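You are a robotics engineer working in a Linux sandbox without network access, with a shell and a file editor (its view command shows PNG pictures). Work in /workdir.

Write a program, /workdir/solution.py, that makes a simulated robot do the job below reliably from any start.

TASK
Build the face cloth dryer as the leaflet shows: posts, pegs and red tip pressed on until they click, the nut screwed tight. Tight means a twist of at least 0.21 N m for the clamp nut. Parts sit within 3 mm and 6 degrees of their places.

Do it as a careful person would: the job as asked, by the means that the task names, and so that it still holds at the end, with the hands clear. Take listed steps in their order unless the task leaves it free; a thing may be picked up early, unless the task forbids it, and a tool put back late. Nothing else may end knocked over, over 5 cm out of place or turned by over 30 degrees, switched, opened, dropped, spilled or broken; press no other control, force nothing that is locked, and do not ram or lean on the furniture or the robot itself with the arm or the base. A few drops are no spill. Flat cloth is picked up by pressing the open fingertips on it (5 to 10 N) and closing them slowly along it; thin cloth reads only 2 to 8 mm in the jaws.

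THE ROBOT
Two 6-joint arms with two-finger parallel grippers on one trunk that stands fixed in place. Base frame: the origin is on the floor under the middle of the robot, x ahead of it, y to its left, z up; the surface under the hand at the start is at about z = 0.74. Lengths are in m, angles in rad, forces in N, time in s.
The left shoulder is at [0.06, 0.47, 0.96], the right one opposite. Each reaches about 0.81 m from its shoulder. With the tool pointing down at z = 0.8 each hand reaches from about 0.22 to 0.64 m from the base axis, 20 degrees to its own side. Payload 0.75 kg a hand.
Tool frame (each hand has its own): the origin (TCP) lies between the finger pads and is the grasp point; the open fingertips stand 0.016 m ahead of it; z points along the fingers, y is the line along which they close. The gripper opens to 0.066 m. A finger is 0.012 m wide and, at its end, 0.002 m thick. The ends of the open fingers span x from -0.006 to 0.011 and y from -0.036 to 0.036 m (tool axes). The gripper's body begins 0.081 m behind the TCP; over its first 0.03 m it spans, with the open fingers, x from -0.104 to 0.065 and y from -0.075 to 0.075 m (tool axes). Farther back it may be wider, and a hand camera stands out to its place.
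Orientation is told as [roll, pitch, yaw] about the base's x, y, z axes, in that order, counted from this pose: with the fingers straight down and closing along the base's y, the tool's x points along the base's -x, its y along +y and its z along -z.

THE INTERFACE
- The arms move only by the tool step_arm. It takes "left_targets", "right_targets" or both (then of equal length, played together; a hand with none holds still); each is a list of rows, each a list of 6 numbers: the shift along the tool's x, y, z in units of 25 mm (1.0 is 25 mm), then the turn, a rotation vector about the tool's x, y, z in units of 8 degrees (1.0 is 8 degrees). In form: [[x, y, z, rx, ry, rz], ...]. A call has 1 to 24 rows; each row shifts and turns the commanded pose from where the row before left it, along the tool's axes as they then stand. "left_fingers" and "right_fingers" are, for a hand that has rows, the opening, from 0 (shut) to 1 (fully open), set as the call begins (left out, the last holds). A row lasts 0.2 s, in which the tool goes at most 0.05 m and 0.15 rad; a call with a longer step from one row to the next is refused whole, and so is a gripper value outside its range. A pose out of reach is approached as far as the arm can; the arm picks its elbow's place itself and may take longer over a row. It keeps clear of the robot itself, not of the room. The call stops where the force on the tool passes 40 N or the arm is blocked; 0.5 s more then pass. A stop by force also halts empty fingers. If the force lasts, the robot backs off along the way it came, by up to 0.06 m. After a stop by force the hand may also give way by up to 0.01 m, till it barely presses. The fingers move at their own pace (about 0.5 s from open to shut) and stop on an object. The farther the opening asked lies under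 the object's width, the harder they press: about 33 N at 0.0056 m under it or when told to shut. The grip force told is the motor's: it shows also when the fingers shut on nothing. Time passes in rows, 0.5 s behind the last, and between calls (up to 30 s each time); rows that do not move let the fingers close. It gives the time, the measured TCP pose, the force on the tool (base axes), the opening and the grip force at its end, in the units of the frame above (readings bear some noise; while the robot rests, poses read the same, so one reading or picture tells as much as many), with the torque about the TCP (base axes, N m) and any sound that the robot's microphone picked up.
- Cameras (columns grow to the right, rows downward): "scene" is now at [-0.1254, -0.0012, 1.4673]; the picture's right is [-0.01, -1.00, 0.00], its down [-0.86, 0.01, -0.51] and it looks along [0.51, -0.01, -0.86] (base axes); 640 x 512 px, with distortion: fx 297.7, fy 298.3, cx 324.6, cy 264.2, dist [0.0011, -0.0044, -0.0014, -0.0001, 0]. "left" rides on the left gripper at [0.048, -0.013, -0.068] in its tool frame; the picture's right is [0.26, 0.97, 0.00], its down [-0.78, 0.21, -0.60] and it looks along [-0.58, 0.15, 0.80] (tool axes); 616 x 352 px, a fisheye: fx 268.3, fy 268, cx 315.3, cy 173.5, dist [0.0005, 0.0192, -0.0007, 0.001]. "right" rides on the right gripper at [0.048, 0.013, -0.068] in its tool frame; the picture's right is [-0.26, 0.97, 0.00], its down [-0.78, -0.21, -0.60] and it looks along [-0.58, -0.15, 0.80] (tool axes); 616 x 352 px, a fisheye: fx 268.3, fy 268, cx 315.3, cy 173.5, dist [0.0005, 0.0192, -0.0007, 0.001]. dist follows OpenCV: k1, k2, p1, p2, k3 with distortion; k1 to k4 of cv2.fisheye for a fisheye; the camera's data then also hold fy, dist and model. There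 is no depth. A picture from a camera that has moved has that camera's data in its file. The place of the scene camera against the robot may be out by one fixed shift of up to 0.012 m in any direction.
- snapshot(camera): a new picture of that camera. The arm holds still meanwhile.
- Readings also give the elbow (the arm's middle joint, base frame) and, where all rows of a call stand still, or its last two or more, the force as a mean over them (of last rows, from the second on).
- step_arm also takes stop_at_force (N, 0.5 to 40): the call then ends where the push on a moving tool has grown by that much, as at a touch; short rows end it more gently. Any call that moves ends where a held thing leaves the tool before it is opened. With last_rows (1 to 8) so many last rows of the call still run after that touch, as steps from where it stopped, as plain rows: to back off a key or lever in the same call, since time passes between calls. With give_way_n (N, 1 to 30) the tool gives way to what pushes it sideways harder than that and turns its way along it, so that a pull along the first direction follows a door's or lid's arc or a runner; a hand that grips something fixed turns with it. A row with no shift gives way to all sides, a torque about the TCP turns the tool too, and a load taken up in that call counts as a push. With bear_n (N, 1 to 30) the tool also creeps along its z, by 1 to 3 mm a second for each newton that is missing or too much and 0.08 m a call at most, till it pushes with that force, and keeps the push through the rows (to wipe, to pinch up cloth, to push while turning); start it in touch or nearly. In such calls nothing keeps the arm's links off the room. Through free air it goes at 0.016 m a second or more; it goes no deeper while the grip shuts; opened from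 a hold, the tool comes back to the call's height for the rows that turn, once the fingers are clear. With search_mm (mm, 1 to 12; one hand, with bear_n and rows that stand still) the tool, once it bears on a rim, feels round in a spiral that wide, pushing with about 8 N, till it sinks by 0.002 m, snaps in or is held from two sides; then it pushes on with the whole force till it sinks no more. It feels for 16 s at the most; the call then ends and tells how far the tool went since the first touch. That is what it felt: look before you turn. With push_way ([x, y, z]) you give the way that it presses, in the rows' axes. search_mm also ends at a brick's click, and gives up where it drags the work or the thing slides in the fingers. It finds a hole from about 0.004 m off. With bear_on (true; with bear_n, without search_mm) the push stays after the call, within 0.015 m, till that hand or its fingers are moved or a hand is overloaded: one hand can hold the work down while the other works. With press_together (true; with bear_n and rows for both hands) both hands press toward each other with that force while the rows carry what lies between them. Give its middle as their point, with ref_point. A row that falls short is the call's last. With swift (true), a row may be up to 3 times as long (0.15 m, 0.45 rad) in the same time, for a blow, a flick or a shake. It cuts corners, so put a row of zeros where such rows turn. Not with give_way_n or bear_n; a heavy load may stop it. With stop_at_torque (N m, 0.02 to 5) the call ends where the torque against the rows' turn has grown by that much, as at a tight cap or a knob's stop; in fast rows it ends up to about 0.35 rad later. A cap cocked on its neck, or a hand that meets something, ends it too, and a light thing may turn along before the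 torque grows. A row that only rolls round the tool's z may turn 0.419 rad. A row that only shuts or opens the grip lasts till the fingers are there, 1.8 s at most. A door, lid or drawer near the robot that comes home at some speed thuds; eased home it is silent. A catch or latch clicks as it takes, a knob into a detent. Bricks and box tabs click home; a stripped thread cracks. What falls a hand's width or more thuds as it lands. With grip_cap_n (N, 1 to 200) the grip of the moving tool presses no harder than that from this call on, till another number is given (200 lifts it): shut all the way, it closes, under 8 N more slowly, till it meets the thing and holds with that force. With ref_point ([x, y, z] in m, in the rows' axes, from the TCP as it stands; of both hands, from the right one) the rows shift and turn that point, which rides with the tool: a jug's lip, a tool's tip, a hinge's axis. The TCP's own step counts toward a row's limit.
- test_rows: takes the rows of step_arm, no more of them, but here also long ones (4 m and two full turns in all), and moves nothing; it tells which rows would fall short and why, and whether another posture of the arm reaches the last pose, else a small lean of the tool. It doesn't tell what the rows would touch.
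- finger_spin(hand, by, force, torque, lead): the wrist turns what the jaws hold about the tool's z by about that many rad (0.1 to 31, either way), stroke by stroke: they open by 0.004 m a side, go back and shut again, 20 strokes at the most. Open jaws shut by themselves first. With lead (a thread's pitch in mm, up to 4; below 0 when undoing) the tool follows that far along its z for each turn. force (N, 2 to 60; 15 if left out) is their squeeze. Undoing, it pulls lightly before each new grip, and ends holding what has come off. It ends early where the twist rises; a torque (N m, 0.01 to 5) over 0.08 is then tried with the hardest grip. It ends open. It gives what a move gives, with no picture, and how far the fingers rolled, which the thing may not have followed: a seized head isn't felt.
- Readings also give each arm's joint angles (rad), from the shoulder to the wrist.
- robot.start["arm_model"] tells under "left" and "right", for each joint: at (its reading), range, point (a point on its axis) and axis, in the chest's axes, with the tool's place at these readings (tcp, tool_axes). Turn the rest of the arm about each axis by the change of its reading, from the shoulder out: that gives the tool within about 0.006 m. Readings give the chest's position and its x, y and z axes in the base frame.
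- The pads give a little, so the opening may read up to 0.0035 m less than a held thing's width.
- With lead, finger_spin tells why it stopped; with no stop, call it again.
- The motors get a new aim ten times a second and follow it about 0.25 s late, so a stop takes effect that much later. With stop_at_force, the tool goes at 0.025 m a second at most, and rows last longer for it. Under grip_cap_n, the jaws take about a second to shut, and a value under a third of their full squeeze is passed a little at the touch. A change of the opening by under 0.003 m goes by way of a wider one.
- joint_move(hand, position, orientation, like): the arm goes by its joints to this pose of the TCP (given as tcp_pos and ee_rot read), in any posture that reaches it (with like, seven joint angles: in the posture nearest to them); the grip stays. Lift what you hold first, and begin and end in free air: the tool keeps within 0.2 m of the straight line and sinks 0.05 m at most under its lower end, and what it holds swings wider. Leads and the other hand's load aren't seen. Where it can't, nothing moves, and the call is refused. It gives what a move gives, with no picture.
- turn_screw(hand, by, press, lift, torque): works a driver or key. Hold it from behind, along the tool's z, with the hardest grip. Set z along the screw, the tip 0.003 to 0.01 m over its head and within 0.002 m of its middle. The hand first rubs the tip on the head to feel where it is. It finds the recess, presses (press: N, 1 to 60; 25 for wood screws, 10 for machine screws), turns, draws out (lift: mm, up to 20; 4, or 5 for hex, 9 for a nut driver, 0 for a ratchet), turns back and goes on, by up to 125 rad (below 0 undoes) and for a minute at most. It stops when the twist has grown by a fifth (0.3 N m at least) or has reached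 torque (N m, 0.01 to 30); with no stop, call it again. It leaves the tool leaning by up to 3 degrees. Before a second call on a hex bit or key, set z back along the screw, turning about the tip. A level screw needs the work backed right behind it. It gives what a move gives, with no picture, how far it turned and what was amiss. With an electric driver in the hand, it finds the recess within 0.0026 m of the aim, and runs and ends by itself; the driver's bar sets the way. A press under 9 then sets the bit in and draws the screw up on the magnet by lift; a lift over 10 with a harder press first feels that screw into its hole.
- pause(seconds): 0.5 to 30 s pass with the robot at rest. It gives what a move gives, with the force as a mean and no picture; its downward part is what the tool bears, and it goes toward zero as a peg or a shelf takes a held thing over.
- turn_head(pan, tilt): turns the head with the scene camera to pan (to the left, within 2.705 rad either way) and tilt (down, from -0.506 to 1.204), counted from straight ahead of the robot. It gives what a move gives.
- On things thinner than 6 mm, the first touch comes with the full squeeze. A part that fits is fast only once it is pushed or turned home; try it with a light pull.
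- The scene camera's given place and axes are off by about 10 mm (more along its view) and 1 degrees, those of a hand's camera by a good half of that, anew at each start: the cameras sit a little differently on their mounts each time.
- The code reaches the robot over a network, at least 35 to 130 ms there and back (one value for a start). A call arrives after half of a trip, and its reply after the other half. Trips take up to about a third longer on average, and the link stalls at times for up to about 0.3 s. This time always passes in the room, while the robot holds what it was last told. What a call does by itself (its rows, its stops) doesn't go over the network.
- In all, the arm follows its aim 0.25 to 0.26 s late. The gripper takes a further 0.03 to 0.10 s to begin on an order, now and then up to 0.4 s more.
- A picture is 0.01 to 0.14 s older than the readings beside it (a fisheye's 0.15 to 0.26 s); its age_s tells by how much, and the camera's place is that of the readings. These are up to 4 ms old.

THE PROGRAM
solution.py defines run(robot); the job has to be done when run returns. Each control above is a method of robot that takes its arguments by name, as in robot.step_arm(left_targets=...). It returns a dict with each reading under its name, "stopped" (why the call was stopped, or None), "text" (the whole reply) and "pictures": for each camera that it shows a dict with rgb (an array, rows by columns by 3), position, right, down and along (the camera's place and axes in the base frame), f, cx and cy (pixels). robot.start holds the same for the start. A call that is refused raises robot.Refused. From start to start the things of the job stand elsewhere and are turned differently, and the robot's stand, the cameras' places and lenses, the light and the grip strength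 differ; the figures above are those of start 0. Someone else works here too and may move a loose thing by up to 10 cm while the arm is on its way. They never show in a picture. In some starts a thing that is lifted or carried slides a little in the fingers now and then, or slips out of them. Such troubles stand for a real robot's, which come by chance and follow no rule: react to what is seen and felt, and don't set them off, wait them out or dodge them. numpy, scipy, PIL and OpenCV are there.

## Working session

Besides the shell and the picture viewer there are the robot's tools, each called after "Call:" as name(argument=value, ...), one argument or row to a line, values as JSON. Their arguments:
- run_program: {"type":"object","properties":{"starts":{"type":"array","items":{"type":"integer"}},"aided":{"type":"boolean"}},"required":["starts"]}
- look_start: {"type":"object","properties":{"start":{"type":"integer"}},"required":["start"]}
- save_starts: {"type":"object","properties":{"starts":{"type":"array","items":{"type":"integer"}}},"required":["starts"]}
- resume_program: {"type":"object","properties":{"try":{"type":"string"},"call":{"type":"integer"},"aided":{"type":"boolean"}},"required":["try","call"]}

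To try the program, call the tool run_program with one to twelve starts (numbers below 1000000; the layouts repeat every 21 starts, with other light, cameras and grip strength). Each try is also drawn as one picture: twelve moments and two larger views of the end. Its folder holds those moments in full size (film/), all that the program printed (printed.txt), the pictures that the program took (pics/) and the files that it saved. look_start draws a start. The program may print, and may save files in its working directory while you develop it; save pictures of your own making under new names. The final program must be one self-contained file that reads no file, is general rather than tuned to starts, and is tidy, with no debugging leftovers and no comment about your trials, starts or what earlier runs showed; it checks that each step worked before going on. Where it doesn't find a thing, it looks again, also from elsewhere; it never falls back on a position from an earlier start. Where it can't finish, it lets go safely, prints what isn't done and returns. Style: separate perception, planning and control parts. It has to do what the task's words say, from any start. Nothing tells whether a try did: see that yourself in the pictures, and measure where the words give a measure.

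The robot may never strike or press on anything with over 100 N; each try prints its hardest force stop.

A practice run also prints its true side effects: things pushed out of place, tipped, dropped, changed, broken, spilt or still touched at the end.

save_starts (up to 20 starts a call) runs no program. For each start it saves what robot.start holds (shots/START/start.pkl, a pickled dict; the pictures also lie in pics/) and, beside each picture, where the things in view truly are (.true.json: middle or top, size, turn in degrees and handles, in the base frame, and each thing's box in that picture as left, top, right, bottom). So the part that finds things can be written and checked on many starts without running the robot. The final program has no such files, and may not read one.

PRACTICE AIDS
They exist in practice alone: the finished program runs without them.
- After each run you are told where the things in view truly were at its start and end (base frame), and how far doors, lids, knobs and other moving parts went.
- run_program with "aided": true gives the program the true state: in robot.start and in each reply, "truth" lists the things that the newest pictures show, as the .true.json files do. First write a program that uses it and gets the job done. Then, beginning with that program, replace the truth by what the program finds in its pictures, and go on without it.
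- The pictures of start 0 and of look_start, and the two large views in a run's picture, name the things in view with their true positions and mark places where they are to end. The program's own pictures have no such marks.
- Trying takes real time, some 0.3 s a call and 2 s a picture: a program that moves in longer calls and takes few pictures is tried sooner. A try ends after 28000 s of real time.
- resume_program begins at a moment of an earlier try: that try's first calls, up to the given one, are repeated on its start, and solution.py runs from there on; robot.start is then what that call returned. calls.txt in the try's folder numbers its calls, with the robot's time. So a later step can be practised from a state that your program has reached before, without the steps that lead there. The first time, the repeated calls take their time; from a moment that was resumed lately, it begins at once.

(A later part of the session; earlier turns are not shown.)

```bash
cd /workdir; sed -n 294,388p src/d_vision.py; cat src/b_kinematics.py
```

```text
    scores = score(twists)
    for keep, pixels in ((200, 3), (140, 2.5), (100, 2), (70, 1.5), (50, 1), (35, 1), (25, 0.7), (15, 0.5)):
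        scatter = np.linalg.inv(stiffness + effects.T @ effects / len(effects) / pixels ** 2)
        steps = rng.normal(size=(keep, 14, 6)) @ np.linalg.cholesky(scatter).T * rng.random((keep, 14, 1))
        steps[:, 0] = 0
        tried = twists[np.argsort(-scores)[:keep], None] + steps
        scores = score(tried.reshape(-1, 6)).reshape(keep, -1)
        twists, scores = tried[np.arange(keep), scores.argmax(1)], scores.max(1)
    return twists[scores.argmax()]


class Fit:
    """A joint least-squares fit of bodies, and if asked of the rigs, to the edges in some pictures.

    Each body comes with the covariance of its pose, about its middle. Each picture may be off its
    rig's prediction by a small jitter, but for the anchor, in whose frame the result is then exact.
    """

    JITTER = np.array([0.3 * MM] * 3 + [0.1 * DEG] * 3)
    SAMPLES_WORTH = 60

    def __init__(self, pictures, doubts, others=(), rigs=(), anchor=None, steady=False, jitter=1):
        self.pictures, self.bodies, self.others, self.rigs = list(pictures), list(doubts), list(others), list(rigs)
        self.first_poses = [self._centred(body) for body in self.bodies]
        blocks = [np.linalg.inv(doubts[body]) for body in self.bodies]
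        self.loose = [] if steady else [p for p in self.pictures if p is not anchor]
        blocks += [np.diag((jitter * self.JITTER) ** -2)] * len(self.loose)
        blocks += [np.diag(rig.sigma ** -2) for rig in self.rigs]
        ends = np.cumsum([len(block) for block in blocks])
        self.columns = {id(thing): np.arange(end - len(block), end)
                        for thing, block, end in zip(self.bodies + self.loose + self.rigs, blocks, ends)}
        self.prior = block_diag(*blocks)
        self.information = self.prior
        self.unmatched = []

    @staticmethod
    def _centred(body):
        return frame(body.pose[:3, :3], body.middle)

    def _measure(self, picture, shape, pose, colour, reach, blockers, known=None):
        edges = Edges(picture, shape, pose, blockers, outline_only=colour is not None, known=known)
        if len(edges) < 6:
            return None
        if colour is None:
            found, weight = picture.find_edges(edges.pixels, edges.normals, reach)
        else:
            inside = picture.colour(colour)
            outside = picture.colour("table") if colour == "wood" else 1 - inside
            found, weight = picture.find_border(edges.pixels, edges.normals, reach, inside, outside,
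                                                picture.clear if known is None else known)
        return edges, found, weight * min(1.0, self.SAMPLES_WORTH / len(edges))

    def _terms(self, reach, by_colour):
        """Per picture and body: the unknowns concerned, their effects, the offsets found, their weights."""
        for picture in self.pictures:
            rig_moves = picture.rig.sensitivity(picture.joints_read) if picture.rig in self.rigs else None
            for body in self.bodies:
                if (by_colour and body.colour is None) or (picture, body) in self.unmatched:
                    continue
                blockers = in_the_way(picture, body, self.bodies + self.others)
                seen = self._measure(picture, body.shape, body.pose, body.colour if by_colour else None, reach, blockers)
                if seen:
                    edges, found, weight = seen
                    columns, effects = [self.columns[id(body)]], [edges.response(body.middle)]
                    if picture in self.loose:
                        columns.append(self.columns[id(picture)])
                        effects.append(-edges.response(picture.tool[:3, 3]))
                    if rig_moves:
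                        columns.append(self.columns[id(picture.rig)])
                        effects.append(-edges.response(np.zeros(3)) @ rig_moves[1])
                    yield np.concatenate(columns), np.hstack(effects), found, weight
            if rig_moves and picture.rig.chain:
                yield from self._finger_terms(picture, rig_moves, reach, by_colour)

    def _finger_terms(self, picture, rig_moves, reach, by_colour):
        for side in finger_frames(picture.opening):
            seen = self._measure(picture, FINGER, picture.tool @ side, "dark" if by_colour else None,
                                 reach, (), picture.in_lens)
            if seen:
                edges, found, weight = seen
                effects = edges.response(np.zeros(3)) @ (rig_moves[0] - rig_moves[1])
                yield self.columns[id(picture.rig)], effects, found, weight / len(self.pictures)

    def _step(self, reach, by_colour):
        terms = list(self._terms(reach, by_colour))
        drift = [offset(self._centred(body), first) for body, first in zip(self.bodies, self.first_poses)]
        drift = np.concatenate(drift + [p.jitter for p in self.loose] + [rig.errors for rig in self.rigs])
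        step = np.zeros(len(drift))
        for scale in reach * np.array([0.7, 0.4, 0.3, 0.3]):
            self.information, pull = self.prior.copy(), -self.prior @ drift
            for columns, effects, found, weight in terms:
                misfit = (found - effects @ step[columns]) / scale
                weighted = effects.T * (weight / (1 + misfit ** 2) ** 2 / max(0.35 * reach, 0.4) ** 2)
                self.information[np.ix_(columns, columns)] += weighted @ effects
                pull[columns] += weighted @ found


# ======================================================================
# Kinematics of one arm
# ======================================================================

def _turns(axis, angles):
    """Rotations about a coordinate axis (1 is y, 2 is z), one for each angle."""
    i, j = ((2, 0), (0, 1))[axis - 1]
    R = np.zeros((len(angles), 3, 3))
    R[:, axis, axis] = 1
    R[:, i, i] = R[:, j, j] = np.cos(angles)
    R[:, j, i] = np.sin(angles)
    R[:, i, j] = -R[:, j, i]
    return R


class Chain:
    """Waist, shoulder, elbow, forearm roll, wrist pitch and wrist roll."""

    UPPER = np.array([0.05955, 0.0, 0.3])
    FORE, HAND = 0.2997, 0.1995
    LOW = np.array([-3.05, -1.81, 0.035, -3.05, -1.83, -3.05])
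    HIGH = np.array([3.05, 1.22, 3.10, 3.05, 2.19, 3.05])

    def __init__(self, shoulder):
        self.shoulder = np.array(shoulder, float)

    def links(self, q):
        """Elbows, wrists and tool frames for rows of joint angles."""
        q = np.atleast_2d(q)
        R = _turns(2, q[:, 0]) @ _turns(1, q[:, 1])
        elbow = self.shoulder + R @ self.UPPER
        R = R @ _turns(1, q[:, 2])
        wrist = elbow + R[:, :, 2] * self.FORE
        T = np.tile(np.eye(4), (len(q), 1, 1))
        T[:, :3, :3] = R @ _turns(2, q[:, 3]) @ _turns(1, q[:, 4]) @ _turns(2, q[:, 5])
        T[:, :3, 3] = wrist + T[:, :3, 2] * self.HAND
        return elbow, wrist, T

    def tool(self, q):
        return self.links(q)[2][0]

    def jacobian(self, q, point):
        """How a point that rides with the tool, and the tool's turn, follow the joints; in base axes."""
        elbow, wrist, T = (x[0] for x in self.links(q))
        side, fore = rz(q[0])[:, 1], unit(wrist - elbow)
        axes = np.array([EZ, side, side, fore, rot(fore * q[3]) @ side, T[:3, 2]])
        pivots = np.array([self.shoulder, self.shoulder, elbow, wrist, wrist, wrist])
        return np.vstack([np.cross(axes, point - pivots).T, axes.T])

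    def solve(self, T):
        """Both wrist postures for each tool frame, (n, 2, 6); not a number where out of reach."""
        T = np.reshape(T, (-1, 4, 4))
        way = T[:, :3, 3] - T[:, :3, 2] * self.HAND - self.shoulder
        upper, crook = np.linalg.norm(self.UPPER), np.arctan2(self.UPPER[0], self.UPPER[2])
        cosine = ((way ** 2).sum(1) - upper ** 2 - self.FORE ** 2) / (2 * upper * self.FORE)
        bend = np.where(np.abs(cosine) < 1, np.arccos(np.clip(cosine, -1, 1)), np.nan)
        waist = np.arctan2(way[:, 1], way[:, 0])
        lean = np.arctan2(np.hypot(way[:, 0], way[:, 1]), way[:, 2]) - crook
        lean = lean - np.arctan2(self.FORE * np.sin(bend), upper + self.FORE * np.cos(bend))
        M = (_turns(2, waist) @ _turns(1, lean + bend + crook)).transpose(0, 2, 1) @ T[:, :3, :3]
        postures = [[waist, lean, bend + crook, np.arctan2(s * M[:, 1, 2], s * M[:, 0, 2]),
                     s * np.arccos(np.clip(M[:, 2, 2], -1, 1)), np.arctan2(s * M[:, 2, 1], -s * M[:, 2, 0])]
                    for s in (1, -1)]
        return np.array(postures).transpose(2, 0, 1)

    def nearest(self, T, q):
        """For each tool frame the posture nearest to its q, unwrapped; limits are not heeded."""
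        steps = wrap(self.solve(T) - np.reshape(q, (-1, 1, 6)))
        first = np.abs(steps[:, 0]).sum(1, keepdims=True) <= np.abs(steps[:, 1]).sum(1, keepdims=True)
        return (q + np.where(first, steps[:, 0], steps[:, 1])).reshape(np.shape(T)[:-2] + (6,))
```

```bash
cd /workdir; cat src/h_planner.py
```

```text
# ======================================================================
# Planning: grasps, routes, places and viewpoints
# ======================================================================

class Trouble(Exception):
    """A step did not go as planned."""


class World:
    """What is known of the table and of the things on it."""

    def __init__(self, hands):
        self.hands, self.parts = hands, make_parts()
        self.height = 0.74
        self.stand = Body("robot's stand", slab_shape(-300, 190, -700, 700, -300, 0), pose=shift(z=0.85))
        self.table = Body("table", slab_shape(0, 900, 0, 1800, -60, 0))
        self.wall = Body("wall", slab_shape(-700, 900, -200, -30, -100, 900))
        self.neighbour = Body("next table", slab_shape(0, 900, 1270, 1800, 0, 110))
        self.set_table(shift(0.25, -0.59, self.height))
        self.board, self.rack = Body("board", board_shape(), "wood"), Body("rack", rack_shape(), "wood")
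        self.leaflet = Body("leaflet", leaflet_shape(), "white")
        self.foot = self.parts["foot"][0]
        self.surveyed = self.foot_placed = False
        self.imagined = []

    def set_table(self, corner):
        """Place the table by its near right corner, with the wall on its right and the next table on its left."""
        self.table.pose = self.wall.pose = self.neighbour.pose = corner
        self.front_edge = corner[0, 3] + corner[0, 1] * (-0.1 - corner[1, 3])

    def things(self, *without):
        """All that has a known place, but for the robot and the bare table."""
        every = [self.board, self.rack, self.leaflet] + [part for parts in self.parts.values() for part in parts]
        return [body for body in every if body.pose is not None and body not in without]

    def obstacles(self, *without):
        return [self.table, self.stand, self.wall, self.neighbour] + self.imagined + self.things(*without)

    def finished(self, site):
        """The bodies of the dryer as it will stand at this site, by name."""
        bodies = {"foot": [self.foot.moved(frame(self.foot.pose[:3, :3], site))]}
        for name, under, seats in STEPS:
            bodies[name] = [self.parts[name][0].moved(parent.pose @ seat) for parent in bodies[under] for seat in seats]
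        return bodies

    @contextmanager
    def imagining(self, dryer, name):
        """Take the dryer as an obstacle, as far as it will be built when the last part of this name is fetched."""
        names = list(dryer)[:list(dryer).index(name) + (len(dryer[name]) > 1)]
        self.imagined = [body for earlier in names for body in dryer[earlier]]
        try:
            yield
        finally:
            self.imagined = []

    def built(self):
        return [self.foot] + [part for parts in self.parts.values() for part in parts if part.parent]

    def open_steps(self):
        """The leaflet's steps that are not done: the part's name, and the free places for it."""
        steps = []
        for name, under, seats in STEPS:
            places = [(parent, seat) for parent in self.parts[under] for seat in seats if not any(
                part.parent is parent and np.allclose(part.seat[:3, 3], seat[:3, 3], atol=MM) for part in self.parts[name])]
            steps += [(name, places)] if places else []
        return steps

    def loose(self, *without):
        return [body for body in self.things(self.foot, *without) if isinstance(body, Part) and not body.parent]


class Choices:
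    """For each grip of a kind, the cheapest way to take it up or to set it down with one hand."""

    def __init__(self, hand, poses, costs, postures, gaps):
        """costs, postures and gaps have a row for each pose of the part and a column for each grip."""
        self.hand, self.which = hand, costs.argmin(0)
        column = np.arange(costs.shape[1])
        self.poses, self.costs = poses[self.which], costs[self.which, column]
        self.postures, self.gaps = postures[self.which, column], gaps[self.which, column]


class Planner:
    HOVER, LIFT, BACK = 55 * MM, 35 * MM, 35 * MM
    HANDOVER, REGRASP = 0.9, 1.2

    def __init__(self, world, rng):
        self.world, self.rng = world, rng

    def _choices(self, hand, poses, grips, widths, lift, back, rate):
        """Rate all reachable pairs of pose and grip, with the fingers well apart or, failing that, less."""
        tools = (poses[:, None] @ grips).reshape(-1, 4, 4)
        widths = np.tile(widths, len(poses))
        postures, strain = hand.postures(tools, raised(tools, lift), tools @ shift(z=-back))
        live = np.flatnonzero(np.isfinite(strain) & (apply_each(tools, EZ * -0.14)[:, 2] > self.world.height + 0.04))
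        live = live[hand.link_room(postures[live], self.world.obstacles(*self.world.loose()), 5 * MM) > 0]
        costs, gaps = np.full(len(tools), np.inf), np.zeros(len(tools))
        for gap, extra in ((Kind.GAP, 0.0), (2.3 * MM, 0.5)):
            cost = strain[live] + extra + rate(tools[live], widths[live], gap)
            better = cost < costs[live]
            costs[live[better]], gaps[live[better]] = cost[better], gap
            live = live[cost > strain[live] + 0.5]
        shape = (len(poses), len(grips))
        return Choices(hand, poses, costs.reshape(shape), postures.reshape(*shape, 6), gaps.reshape(shape))

    @staticmethod
    def _rate(checks):
        """Add up penalties for lack of room. Each check: tools, openings, obstacles, least and ample room."""
        cost = np.zeros(len(checks[0][0]))
        for tools, openings, obstacles, least, ample, weight in checks:
            live = np.flatnonzero(np.isfinite(cost))
            room = gripper_room(tools[live], openings[live], obstacles, ample)
            cost[live] += np.where(room > least, weight * ramp(room, ample, least) ** 2, np.inf)
        return cost

    def pickings(self, hand, part, pose=None):
        """The ways to pick the part up from where it lies, or from another pose."""
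        kind, pose = part.kind, part.pose if pose is None else pose
        loose = self.world.loose(part)
        firm = self.world.obstacles(part, *loose)

        def rate(tools, widths, gap):
            wide = widths + 2 * gap
            return self._rate([(tools, wide, firm, 0.6 * MM, 1.2 * MM, 0.2), (tools, widths, firm, 0.4 * MM, 0.5 * MM, 0),
                               (tools @ shift(z=-5 * MM), wide, firm, 0.6 * MM, 4 * MM, 1),
                               (tools, wide, loose, -3 * MM, 3 * MM, 3), (tools, widths, loose, -3 * MM, 1 * MM, 2)] +
                              [(trip, wide, firm + loose, -1 * MM, 4 * MM, 1) for trip in
                               (tools @ shift(z=-15 * MM), tools @ shift(z=-30 * MM), raised(tools, 15 * MM))] +
                              [(trip, wide, firm + loose, 4 * MM, 10 * MM, 0.5) for trip in
                               (tools @ shift(z=-self.HOVER), raised(tools, self.LIFT))])

        tools, widths, costs, _ = kind.approaches
        choices = self._choices(hand, pose @ kind.shape.copies, tools, widths, self.LIFT, self.HOVER, rate)
        under_another = kind.cloud.room(raised(pose, 6 * MM)[None], loose, 0.0)[0] < -1.5 * MM
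        choices.costs += costs + 2.0 * under_another
        return choices

    def placings(self, hand, part, goals, joining, held=False):
        """The ways to join the part, or to put it down, at any of the goals; for the grip in hand or for all."""
        kind, obstacles = part.kind, self.world.obstacles(part)
        if held:
            grips, widths, flaws = hand.grip[None], np.array([hand.width]), np.array([kind.flaw_of(hand.grip)])
        else:
            grips, widths, flaws = kind.grips, kind.widths, kind.flaws + 0.5 * kind.weakness
        flaws = flaws if joining else np.zeros(len(grips))
        lift = kind.lift if joining else self.LIFT
        least, ample = (1.5 * MM, 6 * MM) if joining else (-1 * MM, 0)

        def rate(tools, widths, gap):
            wide = widths + 2 * gap
            return self._rate([(tools, wide, obstacles, least, ample, 0.6)] +
                              [(trip, wide, obstacles, 2 * MM, 6 * MM, 0.4) for trip in
                               (tools @ shift(z=-15 * MM), raised(tools, lift / 2))] +
                              [(trip, wide, obstacles, 4 * MM, 10 * MM, 0.4) for trip in
                               (tools @ shift(z=-self.BACK), raised(tools, lift))])

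        poses = (np.array(goals)[:, None] @ kind.shape.copies).reshape(-1, 4, 4)
        usable = np.where(np.isfinite(flaws)[:, None, None], grips, np.nan)
        choices = self._choices(hand, poses, usable, widths, lift, self.BACK, rate)
        choices.costs += flaws
        choices.which //= len(kind.shape.copies)
        return choices

    @staticmethod
    def partners(kind, grip, width):
        """For each grip of the kind, the cost of sharing the part with this one, and the best copy of it."""
        grips = (kind.shape.copies[:, None] @ kind.grips).reshape(-1, 4, 4)
        wide = np.tile(kind.widths + 2 * kind.GAP, len(kind.shape.copies))
        cost = np.where(grips[:, :3, 2] @ grip[:3, 2] < 0.5, 0.0, np.inf)
        for mine, theirs in ((0, 0), (0, 0.025), (0.025, 0)):
            live = np.flatnonzero(np.isfinite(cost))
            room = gripper_room(grips[live] @ shift(z=-theirs), wide[live],
                                gripper_bodies(grip @ shift(z=-mine), width + 2 * kind.GAP), 12 * MM)
            cost[live] = np.maximum(cost[live], np.where(room > 4 * MM, 0.6 * ramp(room, 12 * MM, 4 * MM), np.inf))
        cost = cost.reshape(-1, len(kind.grips))
        return cost.min(0), cost.argmin(0)

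    def prospects(self, part, goals):
        """For each hand and grip, the cost of joining the part with at most 0, 1 and 2 handovers on the way."""
        kind, hands = part.kind, self.world.hands
        levels = [{hand: self.placings(hand, part, goals, joining=True).costs for hand in hands}]
        for _ in range(0 if kind.stands else 2):
            level = {hand: costs.copy() for hand, costs in levels[-1].items()}
            for hand in hands:
                onward = levels[-1][hand.other] + kind.weakness
                for i in varied(kind.grips, onward, 14):
                    if i not in kind.partners:
                        kind.partners[i] = self.partners(kind, kind.grips[i], kind.widths[i])[0]
                    np.minimum(level[hand], self.HANDOVER + kind.partners[i] + onward[i], out=level[hand])
            levels.append(level)
        return levels

    def best_pick(self, parts, onward, poses=None):
        """Of all parts, hands and grips the cheapest, counting the way onward: cost, part, choices, grip."""
        options = [(np.inf, None, None, None)]
        for part, pose in zip(parts, poses or [None] * len(parts)):
            for hand in self.world.hands:
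                if np.isfinite(onward[hand]).any():
                    choices = self.pickings(hand, part, pose)
                    total = choices.costs + onward[hand][part.kind.approaches[3]] + part.failures * self.rng.random(len(choices.costs)) * 0.5
                    options.append((total.min() + 0.3 * part.failures, part, choices, total.argmin()))
        return min(options, key=lambda option: option[0])

    def spots(self, part, rate, keep_off=()):
        """For one free place after another, best first by their rating, the poses in which the part may rest there."""
        world, shape, cloud = self.world, part.shape, part.kind.cloud
        boards = [world.board, world.rack]
        others = world.things(part, *boards) + list(keep_off)
        places = apply(world.table.pose, grid([0.03, 0.05 + shape.radius, 0], [0.5, 1.08 - shape.radius, 0], 0.012).reshape(-1, 3))
        places[:, 2] = ground_at(places, boards, world.height)
        room = np.min([body.shape.distance(apply(inv(body.pose), places + EZ * height))
                       for body in others for height in (4 * MM, 12 * MM)], 0)
        score = np.where(room > 0.02, rate(places) + 0.5 * ramp(room - shape.radius, 0.045, 0), np.inf)
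        corners = np.vstack(shape.corners) - shape.middle
        lying = shape.rests[:1] if part.kind.stands else shape.rests[1:3]
        turns = [rz(yaw) @ R for R in lying for yaw in np.arange(0, 360, 30 if shape.symmetry == 1 else 360) * DEG]
        rests = np.array([frame(R, -EZ * (corners @ R[2]).min()) for R in turns])
        outlines = corners @ rests[:, :3, :3].transpose(0, 2, 1) * (1 + 8 * MM / shape.radius)
        for i in np.argsort(score)[:np.isfinite(score).sum()]:
            if np.isfinite(score[i]):
                around = places[i] + outlines
                level = (ground_at(around, boards, world.height) == places[i, 2]) & (around[..., 0] > world.front_edge + 0.01)
                poses = shift(*places[i]) @ rests[level.all(1)] @ shift(*-shape.middle)
                poses = poses[cloud.room(raised(poses, 8 * MM), boards, 8 * MM) > 7 * MM]
                poses = poses[cloud.room(poses, others, 15 * MM) > 14 * MM]
                if len(poses):
                    score[np.linalg.norm(places - places[i], axis=1) < 0.04] = np.inf
                    yield list(poses)

    def handy_spots(self, part, hand, site, keep_off=()):
        """Free places that are easy for this hand, not far from the part and not near the dryer's site."""
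        def rate(places):
            reach = np.linalg.norm((places - hand.shoulder)[:, :2], axis=1)
            from_site, from_part = (np.linalg.norm((places - point)[:, :2], axis=1) for point in (site, part.middle))
            return 8 * np.abs(reach - 0.42) + 2 * ramp(from_site, 0.3, 0.1) + from_part

        return self.spots(part, rate, keep_off)

    def best_move(self, part, poses):
        """The cheapest way for one hand to take the part to one of these poses: cost, choices, grip."""
        ends = {hand: self.placings(hand, part, poses, joining=False).costs for hand in self.world.hands}
        imagined, self.world.imagined = self.world.imagined, []
        cost, _, choices, i = self.best_pick([part], ends)
        self.world.imagined = imagined
        return cost, choices, i

    def ferry_spots(self, part, onward):
        """Free places, best first, from which a hand can take the part onward; and what that costs."""
        receiver = min(onward, key=lambda hand: onward[hand].min())
        near_part = np.linalg.norm((part.middle - receiver.shoulder)[:2]) < 0.7

        def rate(places):
            far = [np.linalg.norm((places - hand.shoulder)[:, :2], axis=1) for hand in (receiver, receiver.other)]
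            return 3 * ramp(far[0], 0.48, 0.75) ** 2 + (0.2 if near_part else 2) * ramp(far[1], 0.5, 0.75) ** 2

        spots = list(islice(self.spots(part, rate), 8))
        costs = [self.best_pick([part], onward, poses[:1])[0] for poses in spots]
        return [(costs[i], spots[i]) for i in np.argsort(costs) if np.isfinite(costs[i])]

    def meeting(self, giver, grip, count=8000):
        """Postures of both hands for a handover to this grip, or None."""
        world, taker, part = self.world, giver.other, giver.load
        poses = np.tile(np.eye(4), (count, 1, 1))
        poses[:, :3, :3] = Rotation.random(count, self.rng).as_matrix()
        poses[:, :3, 3] = self.rng.uniform([world.front_edge + 0.1, -0.25, world.height + 0.1],
                                           [world.front_edge + 0.28, 0.25, world.height + 0.45], (count, 3))
        poses = poses @ shift(*-part.shape.middle)
        mine, theirs = poses @ giver.grip, poses @ grip
        (given, cost), (taken, strain) = (hand.postures(tools, tools @ shift(z=-self.HOVER))
                                          for hand, tools in ((giver, mine), (taker, theirs)))
        cost = cost + strain + 1.5 * poses[:, 2, 3] + 0.05 * np.abs(given - giver.joints).max(1)
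        best = np.argsort(np.nan_to_num(cost, nan=np.inf))[:min(300, np.isfinite(cost).sum())]
        obstacles = world.obstacles(part)
        for hand, q in ((giver, given), (taker, taken)):
            best = best[hand.room(q[best], obstacles, 31 * MM) > 30 * MM]
        for i in best:
            if min(giver.link_room(given[i], taker.bodies(taken[i]), 0.02)[0],
                   taker.link_room(taken[i], giver.bodies(given[i]), 0.02)[0]) > 0.01:
                return given[i], taken[i]
        return None

    def views(self, hand, targets, distances, elevations, obstacles, margin):
        """Random free postures, one try for each target, from which the camera looks at it; and their strain."""
        count, mount = len(targets), hand.rig.mount
        bearing = np.arctan2(*(targets - hand.shoulder)[:, 1::-1].T)
        angles = self.rng.uniform([-1.3, -1.7, -np.pi], [1.3, 0.5, np.pi], (count, 3)) + bearing[:, None] * EX
        tools = np.tile(np.eye(4), (count, 1, 1))
        tools[:, :3, :3] = Rotation.from_euler("ZYZ", angles + [0, np.pi, 0]).as_matrix()
        sight = tools[:, :3, :3] @ mount[:3, :3] @ unit([0, -0.2, 1])
        eyes = targets - sight * self.rng.uniform(*distances, (count, 1))
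        tools[:, :3, 3] = eyes - tools[:, :3, :3] @ mount[:3, 3]
        steep = np.arcsin(-sight[:, 2]) / DEG
        postures, strain = hand.postures(tools[(steep > elevations[0]) & (steep < elevations[1])])
        postures, strain = postures[np.isfinite(strain)], strain[np.isfinite(strain)]
        free = hand.room(postures, obstacles, margin + MM) > margin
        return postures[free], strain[free]

    def best_view(self, hand, points, blockers, obstacles, elevations=(15, 60), unlike=()):
        """A posture from which the camera sees most of these points, across the sights from other eyes; or None."""
        middle = points.mean(0)
        near = 0.1 + np.ptp(points, axis=0).max() / 3
        postures, strain = self.views(hand, np.tile(middle, (1200, 1)), (near, near + 0.1), elevations, obstacles, 22 * MM)
        eyes = (hand.tools(postures) @ hand.rig.mount)[:, :3, 3]
        cost = 0.4 * strain + 0.12 * np.abs(postures - hand.joints).max(1) + 4 * np.linalg.norm(eyes - middle, axis=1)
        for eye in unlike:
            cost += 0.8 * (unit(eyes - middle) @ unit(eye - middle)) ** 2
        best = np.argsort(cost)[:40]
        hidden = np.array([hidden_share(points, eyes[i], blockers) for i in best])
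        return postures[best[np.argmin(cost[best] + 2 * hidden)]] if len(best) else None

    def survey_views(self, hands, lenses, cells, count, obstacles):
        """For each hand a round of varied postures; together they see each cell from several sides."""
        options = []
        for hand in hands:
            targets = cells[self.rng.integers(len(cells), size=1500)]
            postures, strain = self.views(hand, targets, (0.2, 0.33), (42, 80), obstacles, 30 * MM)
            for q, cost, camera in list(zip(postures, strain, hand.tools(postures) @ hand.rig.mount))[:250]:
                seen, lens = apply(inv(camera), cells), lenses[hand]
                sharp = np.minimum(1, (0.26 / np.linalg.norm(seen, axis=1)) ** 2.5)
                options.append((hand, q, cost, camera, lens.lookup(lens.clear, lens.pixels(seen)) * sharp))
        rounds, covering = {hand: [] for hand in hands}, np.zeros(len(cells))
        if not options:
            return rounds
        sights, turns = np.array([o[4] for o in options]), np.array([o[3][:3, :3] for o in options])
        appeal = np.exp(-0.4 * np.array([o[2] for o in options]))
        for _ in range(count):
            best = np.argmax(appeal * (np.exp(-covering / 1.5) * (1 - np.exp(-sights / 1.5))).sum(1))
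            hand, q = options[best][:2]
            rounds[hand].append(q)
            covering += sights[best]
            alike = ramp((turns * turns[best]).sum((1, 2)), 1.8, 3)
            appeal *= np.where([o[0] is hand for o in options], 0.9 - 0.45 * alike, 1)
        return {hand: shortest_round(hand.joints, postures) for hand, postures in rounds.items()}

    def foot_site(self):
        """Where the foot should stand: one hand must reach straight down onto the nut, and the other come near."""
        world = self.world
        left, right = world.board.middle[1], world.rack.middle[1]
        places = grid([world.front_edge + 0.07, right, 0], [0.65, left, 0], 2 * MM).reshape(-1, 3) + EZ * world.height
        places = np.vstack([places, world.foot.pose[:3, 3]])
        reach = np.sort([np.linalg.norm((places - hand.shoulder)[:, :2], axis=1) for hand in world.hands], 0)
        cost = 12 * np.maximum(reach[0] - 0.475, 0) + 100 * np.maximum(reach[0] - 0.495, 0) + 2 * reach[1] - 0.7 * (places[:, 1] > 0)
        cost += 20 * np.maximum(world.front_edge + 0.09 - places[:, 0], 0)
        for board in (world.board, world.rack):
            beside = np.abs(apply(inv(board.pose), places) - board.shape.middle) - (board.shape.high - board.shape.middle)
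            cost += np.where(np.linalg.norm(np.maximum(beside[:, :2], 0), axis=1) > 0.09, 0, 50)
        cost[-1] -= 0.3
        return places[cost.argmin()]


def varied(grips, costs, count):
    """The indices of some cheap grips that differ from each other."""
    costs, chosen = costs.copy(), []
    while len(chosen) < count and np.isfinite(costs.min()):
        i = costs.argmin()
        chosen.append(i)
        apart = np.linalg.norm(grips[:, :3, 2] - grips[i, :3, 2], axis=1) + np.linalg.norm(grips[:, :3, 3] - grips[i, :3, 3], axis=1) / 0.04
        costs += 0.3 * ramp(apart, 0.9, 0.2)
        costs[i] = np.inf
    return chosen


def shortest_round(start, postures):
    """The postures in an order that keeps the way from the start short."""
    ordered, left = [start], list(postures)
    while left:
        ordered.append(left.pop(int(np.argmin([np.abs(q - ordered[-1]).max() for q in left]))))
    return ordered[1:]


def hidden_share(points, eye, blockers):
    hidden = np.zeros(len(points), bool)
    for body in blockers:
        back = inv(body.pose)
        hidden |= body.shape.hides(apply(back, points), apply(back, eye))
    return hidden.mean()
```

```bash
cd /workdir; cat src/f_clearance.py
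```

```text
# ======================================================================
# Planning: reach and clearance
# ======================================================================

class Cloud:
    """Balls that cover the skin of a rigid thing, in small groups for a quick first test."""

    def __init__(self, points, radii):
        groups = [np.arange(len(points))]
        while len(groups[0]) > 16:
            groups = [half for group in groups for half in
                      np.array_split(group[np.argsort(points[group, np.ptp(points[group], axis=0).argmax()])], 2)]
        index = np.array([np.resize(group, len(groups[0])) for group in groups])
        self.points, self.radii = points[index], np.broadcast_to(radii, len(points))[index]
        self.centres = self.points.mean(1)
        self.bounds = (np.linalg.norm(self.points - self.centres[:, None], axis=2) + self.radii).max(1)

    def room(self, poses, obstacles, room):
        """The given room, or less where the obstacles come nearer. Deep overlaps are not told apart."""
        room = np.array(np.broadcast_to(room, len(poses)), float)
        if not len(poses):
            return room
        turns, places = poses[:, :3, :3].transpose(0, 2, 1), poses[:, None, :3, 3]
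        centres = self.centres @ turns + places
        low, high = centres.min((0, 1)), centres.max((0, 1))
        for body in obstacles:
            shape, middle = body.shape, body.middle
            if np.maximum(low - middle, middle - high).max() > shape.radius + self.bounds.max() + room.max():
                continue
            back, live = inv(body.pose), np.flatnonzero(room > -4 * MM)
            local = apply(back, centres[live])
            gap = np.maximum(shape.low - local, local - shape.high).max(2) - self.bounds
            i, group = np.nonzero(gap < room[live, None])
            near = shape.distance(local[i, group]) - self.bounds[group] < room[live[i]]
            i, group = live[i[near]], group[near]
            for part in range(0, len(i), 2000):
                k, g = i[part:part + 2000], group[part:part + 2000]
                points = apply(back, self.points[g] @ turns[k] + places[k]).reshape(-1, 3)
                np.minimum.at(room, k, (shape.distance(points).reshape(len(k), -1) - self.radii[g]).min(1))
        return room


def finger_cloud():
    fine, coarse = np.vstack(FINGER.skins(2.5 * MM)), np.vstack(FINGER.skins(7 * MM))
    points = np.vstack([fine[fine[:, 2] > -8 * MM], coarse[coarse[:, 2] <= -8 * MM]])
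    return Cloud(points, 3 * MM * ramp(points[:, 2], 0, -50 * MM))


FINGER_CLOUD = finger_cloud()
PALM_CLOUD = Cloud(np.vstack(PALM.skins(16 * MM)), 8 * MM)
LINK_BALL = Cloud(np.zeros((1, 3)), 55 * MM)
FINGERTIP = np.array([3.3, 0, 16.6]) * MM
WIDE_OPEN = 66 * MM


def gripper_room(tools, openings, obstacles, most=10 * MM):
    """How near the obstacles come to a gripper at each of these tool frames."""
    aside = np.tile(np.eye(4), (len(tools), 1, 1))
    room = PALM_CLOUD.room(tools, obstacles, most)
    for side in (1, -1):
        aside[:, 1, 1], aside[:, 1, 3] = side, side * np.asarray(openings) / 2
        room = FINGER_CLOUD.room(tools @ aside, obstacles, room)
    return room


def gripper_bodies(tool, opening):
    return [Body("palm", PALM, pose=tool)] + [Body("finger", FINGER, pose=tool @ side) for side in finger_frames(opening)]


class Hand:
    """One arm as the planner knows it. Its joint angles are always those that would be read."""

    SWEEP = np.array([0.55, 0.55, 0.42, 0.18, 0.22, 0.1])

    def __init__(self, name, rig):
        self.name, self.rig = name, rig
        self.shoulder = rig.chain.shoulder
        self.rest = np.array([0.0, -0.75, 1.9, 0.0, 1.3, 0.0])
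        self.joints = self.opening = self.load = self.grip = self.width = self.other = None

    @property
    def tool(self):
        return self.rig.tool(self.joints)

    def tools(self, q):
        return shift(*self.rig.errors[6:9]) @ self.rig.chain.links(q + self.rig.errors[:6])[2]

    def nearest(self, tools, q):
        errors = self.rig.errors
        return self.rig.chain.nearest(shift(*-errors[6:9]) @ tools, q + errors[:6]) - errors[:6]

    @staticmethod
    def strain(q):
        """How unfit postures are for fine work; infinite for those that the arm cannot take."""
        slack = np.minimum(q - Chain.LOW, Chain.HIGH - q).min(-1)
        bend, wrist = q[..., 2] - 0.2, np.abs(q[..., 4])
        motor_in = wrist - 1.65 - 0.55 * ramp(np.cos(q[..., 5]) * np.sign(q[..., 4]), -0.8, 0.1)
        cost = 0.5 * ramp(slack, 0.3, 0.05) + 0.8 * ramp(bend, 0.75, 0.2) ** 2 + 0.4 * ramp(wrist, 0.35, 0.05)
        cost = cost + 0.1 * np.abs(q[..., 3]) + 0.02 * np.abs(q[..., 5])
        return np.where((slack > 0.04) & (bend > 0.2) & (motor_in < 0), cost, np.inf)

    def postures(self, tools, *side_trips):
        """For each tool frame the best posture and its strain, if short straight moves reach its side trips."""
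        errors = self.rig.errors
        both = wrap(self.rig.chain.solve(shift(*-errors[6:9]) @ tools) - errors[:6])
        costs = self.strain(both)
        for trip in side_trips:
            i, k = np.nonzero(np.isfinite(costs))
            there = self.nearest(trip[i], both[i, k])
            costs[i, k] += np.where(np.abs(there - both[i, k]).max(1) < 0.9, 0.2 * self.strain(there), np.inf)
        return both[np.arange(len(both)), costs.argmin(1)], costs.min(1)

    def link_room(self, q, obstacles, room):
        elbow, wrist, _ = self.rig.chain.links(q)
        balls = [(self.shoulder + 2 * elbow) / 3] + [elbow + share * (wrist - elbow) for share in np.linspace(0, 1, 7)]
        poses = np.tile(np.eye(4), (len(balls) * len(elbow), 1, 1))
        poses[:, :3, 3] = np.vstack(balls)
        return LINK_BALL.room(poses, obstacles, np.tile(np.broadcast_to(room, len(elbow)), len(balls))).reshape(len(balls), -1).min(0)

    def room(self, q, obstacles, most=30 * MM):
        """How near the obstacles come to the arm, with what it holds, in each posture."""
        tools = self.tools(q)
        room = self.link_room(q, obstacles, gripper_room(tools, self.opening, obstacles, most))
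        return self.load.kind.cloud.room(tools @ inv(self.grip), obstacles, room) if self.load else room

    def bodies(self, q=None):
        """The arm as a set of obstacles."""
        q = self.joints if q is None else q
        elbow, wrist, _ = (x[0] for x in self.rig.chain.links(q))
        links = [Body("link", LINK, pose=frame(turn_onto(EZ, b - a), a)) for a, b in ((self.shoulder, elbow), (elbow, wrist))]
        return links + gripper_bodies(self.rig.tool(q), self.opening)


def find_path(hand, goal, obstacles, front_edge, rng, margin=20 * MM):
    """Postures after the present one, with straight free ways between them, that end at the goal; or None."""
    ends = np.array([hand.joints, goal])
    room_at_ends = hand.room(ends, obstacles)
    least_x = min(front_edge + 0.04, hand.tools(ends)[:, 0, 3].min() - 5 * MM) if hand.load else 0.15

    def free(q):
        away = np.linalg.norm((q[:, None] - ends) * hand.SWEEP, axis=2)
        needed = np.minimum(margin, (room_at_ends - 1.5 * MM + 0.12 * away).min(1))
        ok = (np.isfinite(hand.strain(q)) | (away.min(1) < 0.02)) & (hand.tools(q)[:, 0, 3] > least_x)
        ok[ok] = hand.room(q[ok], obstacles, margin + MM) > needed[ok]
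        return ok

    def way_free(a, b):
        steps = int(np.abs(b - a) @ hand.SWEEP / (14 * MM)) + 2
        return free(np.linspace(a, b, steps)[2::5]).all() and free(np.linspace(a, b, steps)).all()

    if way_free(*ends):
        return [goal]
    lifts = [hand.nearest(shift(z=up) @ hand.tools(ends) @ shift(z=-back), ends)
             for up in (0, 0.04, 0.09, 0.16) for back in (0, 0.04, 0.09) if up or back]
    lifts += [ends + [0, -a, a * b, 0, a * c, 0] for a in (0.2, 0.45) for b, c in ((0, 1), (0.7, 0))]
    nodes, known = np.vstack([ends] + [q[free(q)] for q in (np.nan_to_num(np.vstack(lifts), nan=9.0),)]), {}
    for attempt in range(10):
        share = rng.random((min(40 + 20 * attempt, 140), 1))
        extra = ends[0] + share * (ends[1] - ends[0]) - [0, 0.25, 0, 0, 0, 0]
        extra = extra + rng.normal(size=extra.shape) * [0.2, 0.25, 0.25, 0.3, 0.4, 0.4] * (1 + 0.4 * (attempt % 5))
        nodes = np.vstack([nodes, extra[free(extra)]])
        steps = np.abs(nodes[:, None] - nodes)
        lengths = (steps * [1.7, 1.7, 1.3, 1, 1, 1]).max(2) + 0.5 * steps @ hand.SWEEP + 0.35
        for _ in range(60):
            for (a, b), ok in known.items():
                lengths[a, b] = lengths[b, a] = lengths[a, b] * ok
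            before = dijkstra(lengths, indices=0, return_predecessors=True)[1]
            route = [1]
            while before[route[0]] >= 0:
                route.insert(0, before[route[0]])
            if route[0] != 0:
                break
            for a, b in zip(route, route[1:]):
                if (a, b) not in known:
                    known[a, b] = way_free(nodes[a], nodes[b])
                if not known[a, b]:
                    break
            else:
                return list(nodes[route[1:]])
    return None
```

```bash
cd /workdir; sed -n 1,337p src/a_geometry.py | grep -v '^\s*$' | sed -n 95,290p
```

```text
        """symmetry: how many turns about its z look alike, 0 if round. spine: a frame along its main bar."""
        self.spacing, self.symmetry, self.spine = spacing, symmetry, spine
        self.corners = []
        self.planes = []
        self._samples = []
    def _add(self, at, centre, tangent, first, second, fillet, kind):
        """kind: 0 an edge between two faces, 1 a hole's rim, 2 and 3 the flanks of a cylinder."""
        centre = np.atleast_2d(centre)
        R = at[:3, :3]
        columns = [apply(at, centre) * MM]
        columns += [np.broadcast_to(v, centre.shape) @ R.T for v in (tangent, first, second)]
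        columns += [np.full((len(centre), 1), value) for value in (fillet * MM, kind)]
        self._samples.append(np.hstack(columns))
    def _count(self, length):
        return max(2, int(round(length / self.spacing)))
    def edge(self, a, b, first, second, fillet=0.0, kind=0, at=np.eye(4)):
        a, b, first, second = np.array(a, float), np.array(b, float), unit(first), unit(second)
        n = self._count(np.linalg.norm(b - a))
        along = (np.arange(n)[:, None] + 0.75) / (n + 0.5)
        inward = fillet * (first + second) / (1 + first @ second)
        self._add(at, a + along * (b - a) - inward, unit(b - a), first, second, fillet, kind)
    def solid(self, corners, at=np.eye(4)):
        corners = apply(at, corners) * MM
        self.corners.append(corners)
        box = np.c_[np.vstack([np.eye(3), -np.eye(3)]), np.r_[-corners.max(0), corners.min(0)]]
        self.planes.append(np.unique(np.vstack([ConvexHull(corners).equations, box]).round(7) + 0.0, axis=0))
    def loft(self, sections, fillet=0.0, rims=(-1, 1), at=np.eye(4)):
        """A bar through level convex anticlockwise polygons, each with its z, from the bottom up."""
        rings = [np.c_[polygon, np.full(len(polygon), z)] for z, polygon in sections]
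        sides = [unit(np.cross(np.roll(a, -1, 0) - a, b - a)) for a, b in zip(rings, rings[1:])]
        for a, b, faces in zip(rings, rings[1:], sides):
            for i in range(len(a) if b[0, 2] - a[0, 2] > 3 else 0):
                self.edge(a[i], b[i], faces[i - 1], faces[i], fillet, at=at)
            self.solid(np.vstack([a, b]), at)
        ends = [np.tile(way * EZ, (len(rings[0]), 1)) if way in rims else faces for way, faces in ((-1, sides[0]), (1, sides[-1]))]
        for ring, below, above in zip(rings, ends[:1] + sides, sides + ends[1:]):
            for i in range(len(ring) if below[0] @ above[0] < 0.95 else 0):
                self.edge(ring[i - 1], ring[i], below[i - 1], above[i - 1], fillet, at=at)
    def prism(self, polygon, z0, z1, fillet=0.0, at=np.eye(4)):
        self.loft([(z0, polygon), (z1, polygon)], fillet, at=at)
    def spigot(self, outline, root, end, lead_in, taper, fillet=0.0):
        """A bar from its root to a tapered end; outline gives its polygon for an inset."""
        way = int(np.sign(end - root))
        self.loft([(root, outline(0)), (end - way * lead_in, outline(0)), (end, outline(taper))][::way], fillet, (way,))
    def block(self, x0, x1, y0, y1, z0, z1):
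        self.solid([[*p, z] for p in rectangle(x0, x1, y0, y1) for z in (z0, z1)])
    def circle(self, radius, z, way, fillet=0.0, hole=False, at=np.eye(4)):
        n = max(12, self._count(2 * np.pi * radius))
        out = np.c_[regular(n, 1.0), np.zeros(n)]
        centre = out * (radius - fillet) + EZ * (z - way * fillet)
        self._add(at, centre, np.cross(EZ, out), way * EZ, -out if hole else out, fillet, int(hole))
    def cylinder(self, radius, z0, z1, fillet=0.0, rims=(-1, 1), filled=True, at=np.eye(4)):
        for way in rims:
            self.circle(radius, z1 if way > 0 else z0, way, fillet, at=at)
        n = self._count(z1 - z0)
        axis = EZ * (z0 + (z1 - z0) * (np.arange(n)[:, None] + 0.75) / (n + 0.5))
        for kind in (2, 3):
            self._add(at, axis, EZ, EX, EX, radius, kind)
        if filled:
            ring = regular(16 if radius < 20 else 28, radius)
            self.solid([[*p, z] for p in ring for z in (z0, z1)], at)
    def opening(self, polygon, z, way=1, at=np.eye(4)):
        """The rim of a polygonal hole in a level face."""
        for a, b in zip(polygon, np.roll(polygon, -1, 0)):
            self.edge([*a, z], [*b, z], way * EZ, [a[1] - b[1], b[0] - a[0], 0], kind=1, at=at)
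    def done(self):
        rows = np.vstack(self._samples)
        self.centre, self.tangent, self.first, self.second = (rows[:, i:i + 3] for i in (0, 3, 6, 9))
        self.fillet, self.kind = rows[:, 12], rows[:, 13].astype(int)
        every = np.vstack(self.corners)
        self.low, self.high = every.min(0), every.max(0)
        self.middle = (self.low + self.high) / 2
        self.radius = np.linalg.norm(every - self.middle, axis=1).max()
        self.all_planes = np.vstack(self.planes)
        self.starts = np.cumsum([0] + [len(p) for p in self.planes[:-1]])
        return self
    def skins(self, spacing):
        """For each solid, points about this far apart all over its surface."""
        skins = []
        for corners, planes in zip(self.corners, self.planes):
            points = []
            for a, b, c in corners[ConvexHull(corners).simplices]:
                n = int(max(np.linalg.norm([b - a, c - b, a - c], axis=1)) / spacing * 2) + 1
                u, v = np.array([(i, j) for i in range(n + 1) for j in range(n + 1 - i)]).T / n
                points.append(a + u[:, None] * (b - a) + v[:, None] * (c - a))
            points = np.vstack(points)
            on_faces = (points @ planes[:, :3].T + planes[:, 3] > -1e-6).sum(1)
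            skins.append(thinned(points[np.argsort(-on_faces, kind="stable")], 0.8 * spacing))
        return skins
    @cached_property
    def coarse_skins(self):
        return self.skins(max(3 * MM, self.radius / 7))
    @cached_property
    def probes(self):
        """Points just inside the shape and points well outside it, counted from its middle."""
        rng = np.random.default_rng(0)
        inner = []
        for skin in self.skins(max(2 * MM, self.radius / 20)):
            towards = skin.mean(0) - skin
            skin = skin + unit(towards) * np.minimum(1.5 * MM, np.linalg.norm(towards, axis=1, keepdims=True))
            inner.append(skin[rng.permutation(len(skin))[:max(2, int(2.5 * len(skin) ** 0.5 / len(self.corners) ** 0.3))]])
        gap = 3.5 * MM + self.radius / 20
        around = rng.uniform(self.low - 2 * gap, self.high + 2 * gap, (4000, 3))
        shell = around[np.abs(self.distance(around) - gap) < 1 * MM][:40]
        return np.vstack(inner) - self.middle, shell - self.middle
    @cached_property
    def rests(self):
        """Rotations in which it may rest: upright first, then on the widest faces of its hull."""
        hull = ConvexHull(np.vstack(self.corners))
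        a, b, c = hull.points[hull.simplices].transpose(1, 0, 2)
        downs = [-EZ]
        for i in np.argsort(-np.linalg.norm(np.cross(b - a, c - a), axis=1)):
            if len(downs) < 8 and all(angle_between(hull.equations[i, :3], down) > 0.45 for down in downs):
                downs.append(hull.equations[i, :3])
        return np.array([turn_onto(down, -EZ) for down in downs])
    @cached_property
    def turn_scale(self):
        """For each axis, the turn that moves the far corners by one metre."""
        half = (self.high - self.low) / 2
        return 1 / np.sqrt((half ** 2).sum() - half ** 2)
    @cached_property
    def least_shadow(self):
        x, y, z = np.sort(self.high - self.low)
        return min(x * y, ConvexHull(np.vstack(self.corners)).volume / z * 2)
    @cached_property
    def copies(self):
        """The turns about its z that leave it looking the same."""
        count = self.symmetry or 24
        return np.array([frame(rz(2 * np.pi * k / count)) for k in range(count)])
    @cached_property
    def lookalikes(self):
        """Changes of pose, none at first, that leave most of its outline where it is."""
        if self.spine is not None:
            return [self.spine @ frame(rz(k * np.pi / 4) @ rx(flip)) @ inv(self.spine) for flip in (0, np.pi) for k in range(8)]
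        return [frame(rz(k * np.pi / 9)) for k in range(3 if self.symmetry == 6 else 1)]
    def differs(self, A, B):
        """Whether two poses put the shape in clearly different places."""
        if np.linalg.norm(apply(A, self.middle) - apply(B, self.middle)) > 5 * MM:
            return True
        return (np.linalg.norm(offset(A, B)[3:]) if self.symmetry == 1 else angle_between(A[:3, 2], B[:3, 2])) > 0.4
    def hides(self, points, eye, margin=-0.25 * MM):
        """Which points the solids, grown by the margin, hide from the eye."""
        normals, depth = self.all_planes[:, :3], self.all_planes[:, 3] - margin
        at_point, at_eye = points @ normals.T + depth, normals @ eye + depth
        slope = at_eye - at_point
        crossing = -at_point / np.where(np.abs(slope) < 1e-12, 1e-12, slope)
        enter = np.maximum.reduceat(np.where(slope < 0, crossing, 0.0), self.starts, axis=1)
        leave = np.minimum.reduceat(np.where(slope >= 0, crossing, 1.0), self.starts, axis=1)
        return (np.maximum(enter, 0) < np.minimum(leave, 1)).any(1)
    def distance(self, points):
        """A lower bound of each point's distance from the solids; below 0 inside."""
        result = np.full(len(points), np.inf)
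        for planes in self.planes:
            np.minimum(result, (planes[:, :3] @ points.T + planes[:, 3:]).max(0), out=result)
        return result
    def edges_from(self, eye):
        """All samples as seen from the eye: points, outward ways, and which are seen, on the outline."""
        sight = unit(eye - self.centre)
        faces_a = np.einsum("ij,ij->i", self.first, sight)
        faces_b = np.einsum("ij,ij->i", self.second, sight)
        across = unit(np.cross(self.tangent, sight))
        between = unit(self.first + self.second)
        flank, rim = self.kind >= 2, self.kind == 1
        side = np.where(flank, 5 - 2 * self.kind, np.sign(np.einsum("ij,ij->i", across, between)))
        outline = flank | ((faces_a > 0) != (faces_b > 0))
        seen = np.where(rim, faces_a > 0.08, flank | (faces_a > 0) | (faces_b > 0))
        outward = np.where((outline & ~rim)[:, None], across * side[:, None], between)
        points = self.centre + outward * self.fillet[:, None]
        return points, np.where(rim[:, None], self.second, outward), seen, outline & ~rim
```

```bash
cd /workdir; cat dev/fv.py; cat dev/t71.py; ls runs | tail -22; ls runs/025_start6 | head -40 | tr '\n' ' '
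```

```text
"""usage: fv.py RUN n1 n2 ... [z=size] : draws the fits that ended at these call numbers"""
from harness import *
def fits(d):
    f=open(d+'/fits.pkl','rb'); out=[]
    while True:
        try: out.append(pickle.load(f))
        except EOFError: return out
def rundir(r): return glob.glob('/workdir/runs/%s*'%r)[0]
class Replay:
    def __init__(s,r):
        s.d=rundir(r); s.L=load(s.d); s.F=fits(s.d)
        ck=glob.glob(s.d+'/ck_*.pkl'); st=s.L[0][2]
        n0=int(open(s.d+'/n0').read()) if os.path.exists(s.d+'/n0') else int(open(s.d+'/notes.txt').read().split()[0][1:])
        s.n0=n0; s.B=Builder(Fake(pickle.load(open('/workdir/shots/0/start.pkl','rb'))))
        s.parts=[p for ps in s.B.world.parts.values() for p in ps]
    def call(s,n): return s.L[n-s.n0]
    def fit(s,n,when='after'):
        f=next(f for f in s.F if f['n']==n); restore(s.B,f[when]); H=s.B.world.hands; pics=[]
        for h,q,op,jit in f['pics']:
            m=n
            while H[h].name not in s.call(m)[2].get('pictures',{}): m-=1
            p=Picture(s.call(m)[2]['pictures'][H[h].name],H[h].rig,q,op,H[h].other.bodies())
            if when=='after': p.jitter=jit
            pics.append(p)
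        return f,pics,[s.parts[i] for i in f['doubts']]
if __name__=='__main__':
    R=Replay(sys.argv[1]); o=dict(a.split('=') for a in sys.argv[2:] if '=' in a); ims=[];lab=[]
    for n in [int(a) for a in sys.argv[2:] if '=' not in a]:
        f,pics,bodies=R.fit(n,'before' if o.get('redo') else o.get('when','after'))
        if o.get('redo'):
            old=[b.pose for b in bodies]; t=time.time(); r=R.B.scout.measure(pics,dict(zip(bodies,f['doubts'].values())),**f['k'])
            print(n,np.round(f['r'],2),np.round(r,2),*[np.round(offset(b.pose,T)/([MM]*3+[DEG]*3),1) for b,T in zip(bodies,old)],'%.1fs'%(time.time()-t))
        for p in pics:
            box='auto'
            if 'w' in o:
                c=p.project(apply(bodies[0].pose,np.array(eval(o.get('at','[0,0,0]')))*MM)[None])[0].astype(int); w=int(o['w'])//2
                c=np.clip(c,w,p.size-w); box=(c[0]-w,c[1]-w,c[0]+w,c[1]+w)
            if o.get('full'): box=None
            ims.append(draw(p,[] if o.get('raw') else bodies,float(o.get('z',400)),box,gamma=float(o.get('g',.7)),others=R.B.world.things())); lab.append(n)
    mosaic(ims,int(o.get('c',4)),'/workdir/v/a.png',lab)
from fv import *
def yaws(run,ns):
    R=Replay(run)
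    for f in R.F:
        if ns[0]<=f['n']<=ns[1]:
            print(f['n'],*['%s %s yaw %.1f tilt %.1f |'%(f['after']['parts'][i][0],np.round(f['after']['parts'][i][1][:3,3]*1e3,1),np.degrees(np.arctan2(*f['after']['parts'][i][1][1::-1,0]))%60,np.degrees(np.arccos(f['after']['parts'][i][1][2,2]))) for i in f['doubts']],np.round(f['r'],2))
if __name__=='__main__': yaws(sys.argv[1],[int(x) for x in sys.argv[2:]])
020_start4
020_start5
020_start6
020_start7
020_start8
020_start9
021_start0
021_start2
021_start4
021_start5
021_start6
021_start8
022_start0
023_start0
024_start2
024_start4
024_start5
024_start6
025_start2
025_start4
025_start5
025_start6
aims.pkl calls.txt ck_dish1.pkl ck_foot.pkl ck_shortpost1.pkl ck_survey.pkl ck_trouble1012.pkl ck_trouble276.pkl ck_trouble375.pkl ck_trouble433.pkl ck_trouble494.pkl ck_trouble570.pkl ck_trouble625.pkl ck_trouble682.pkl ck_trouble762.pkl ck_trouble824.pkl ck_trouble878.pkl ck_trouble949.pkl film film.png fits.pkl log.pkl n0 notes.txt pics printed.txt solution.py 
```

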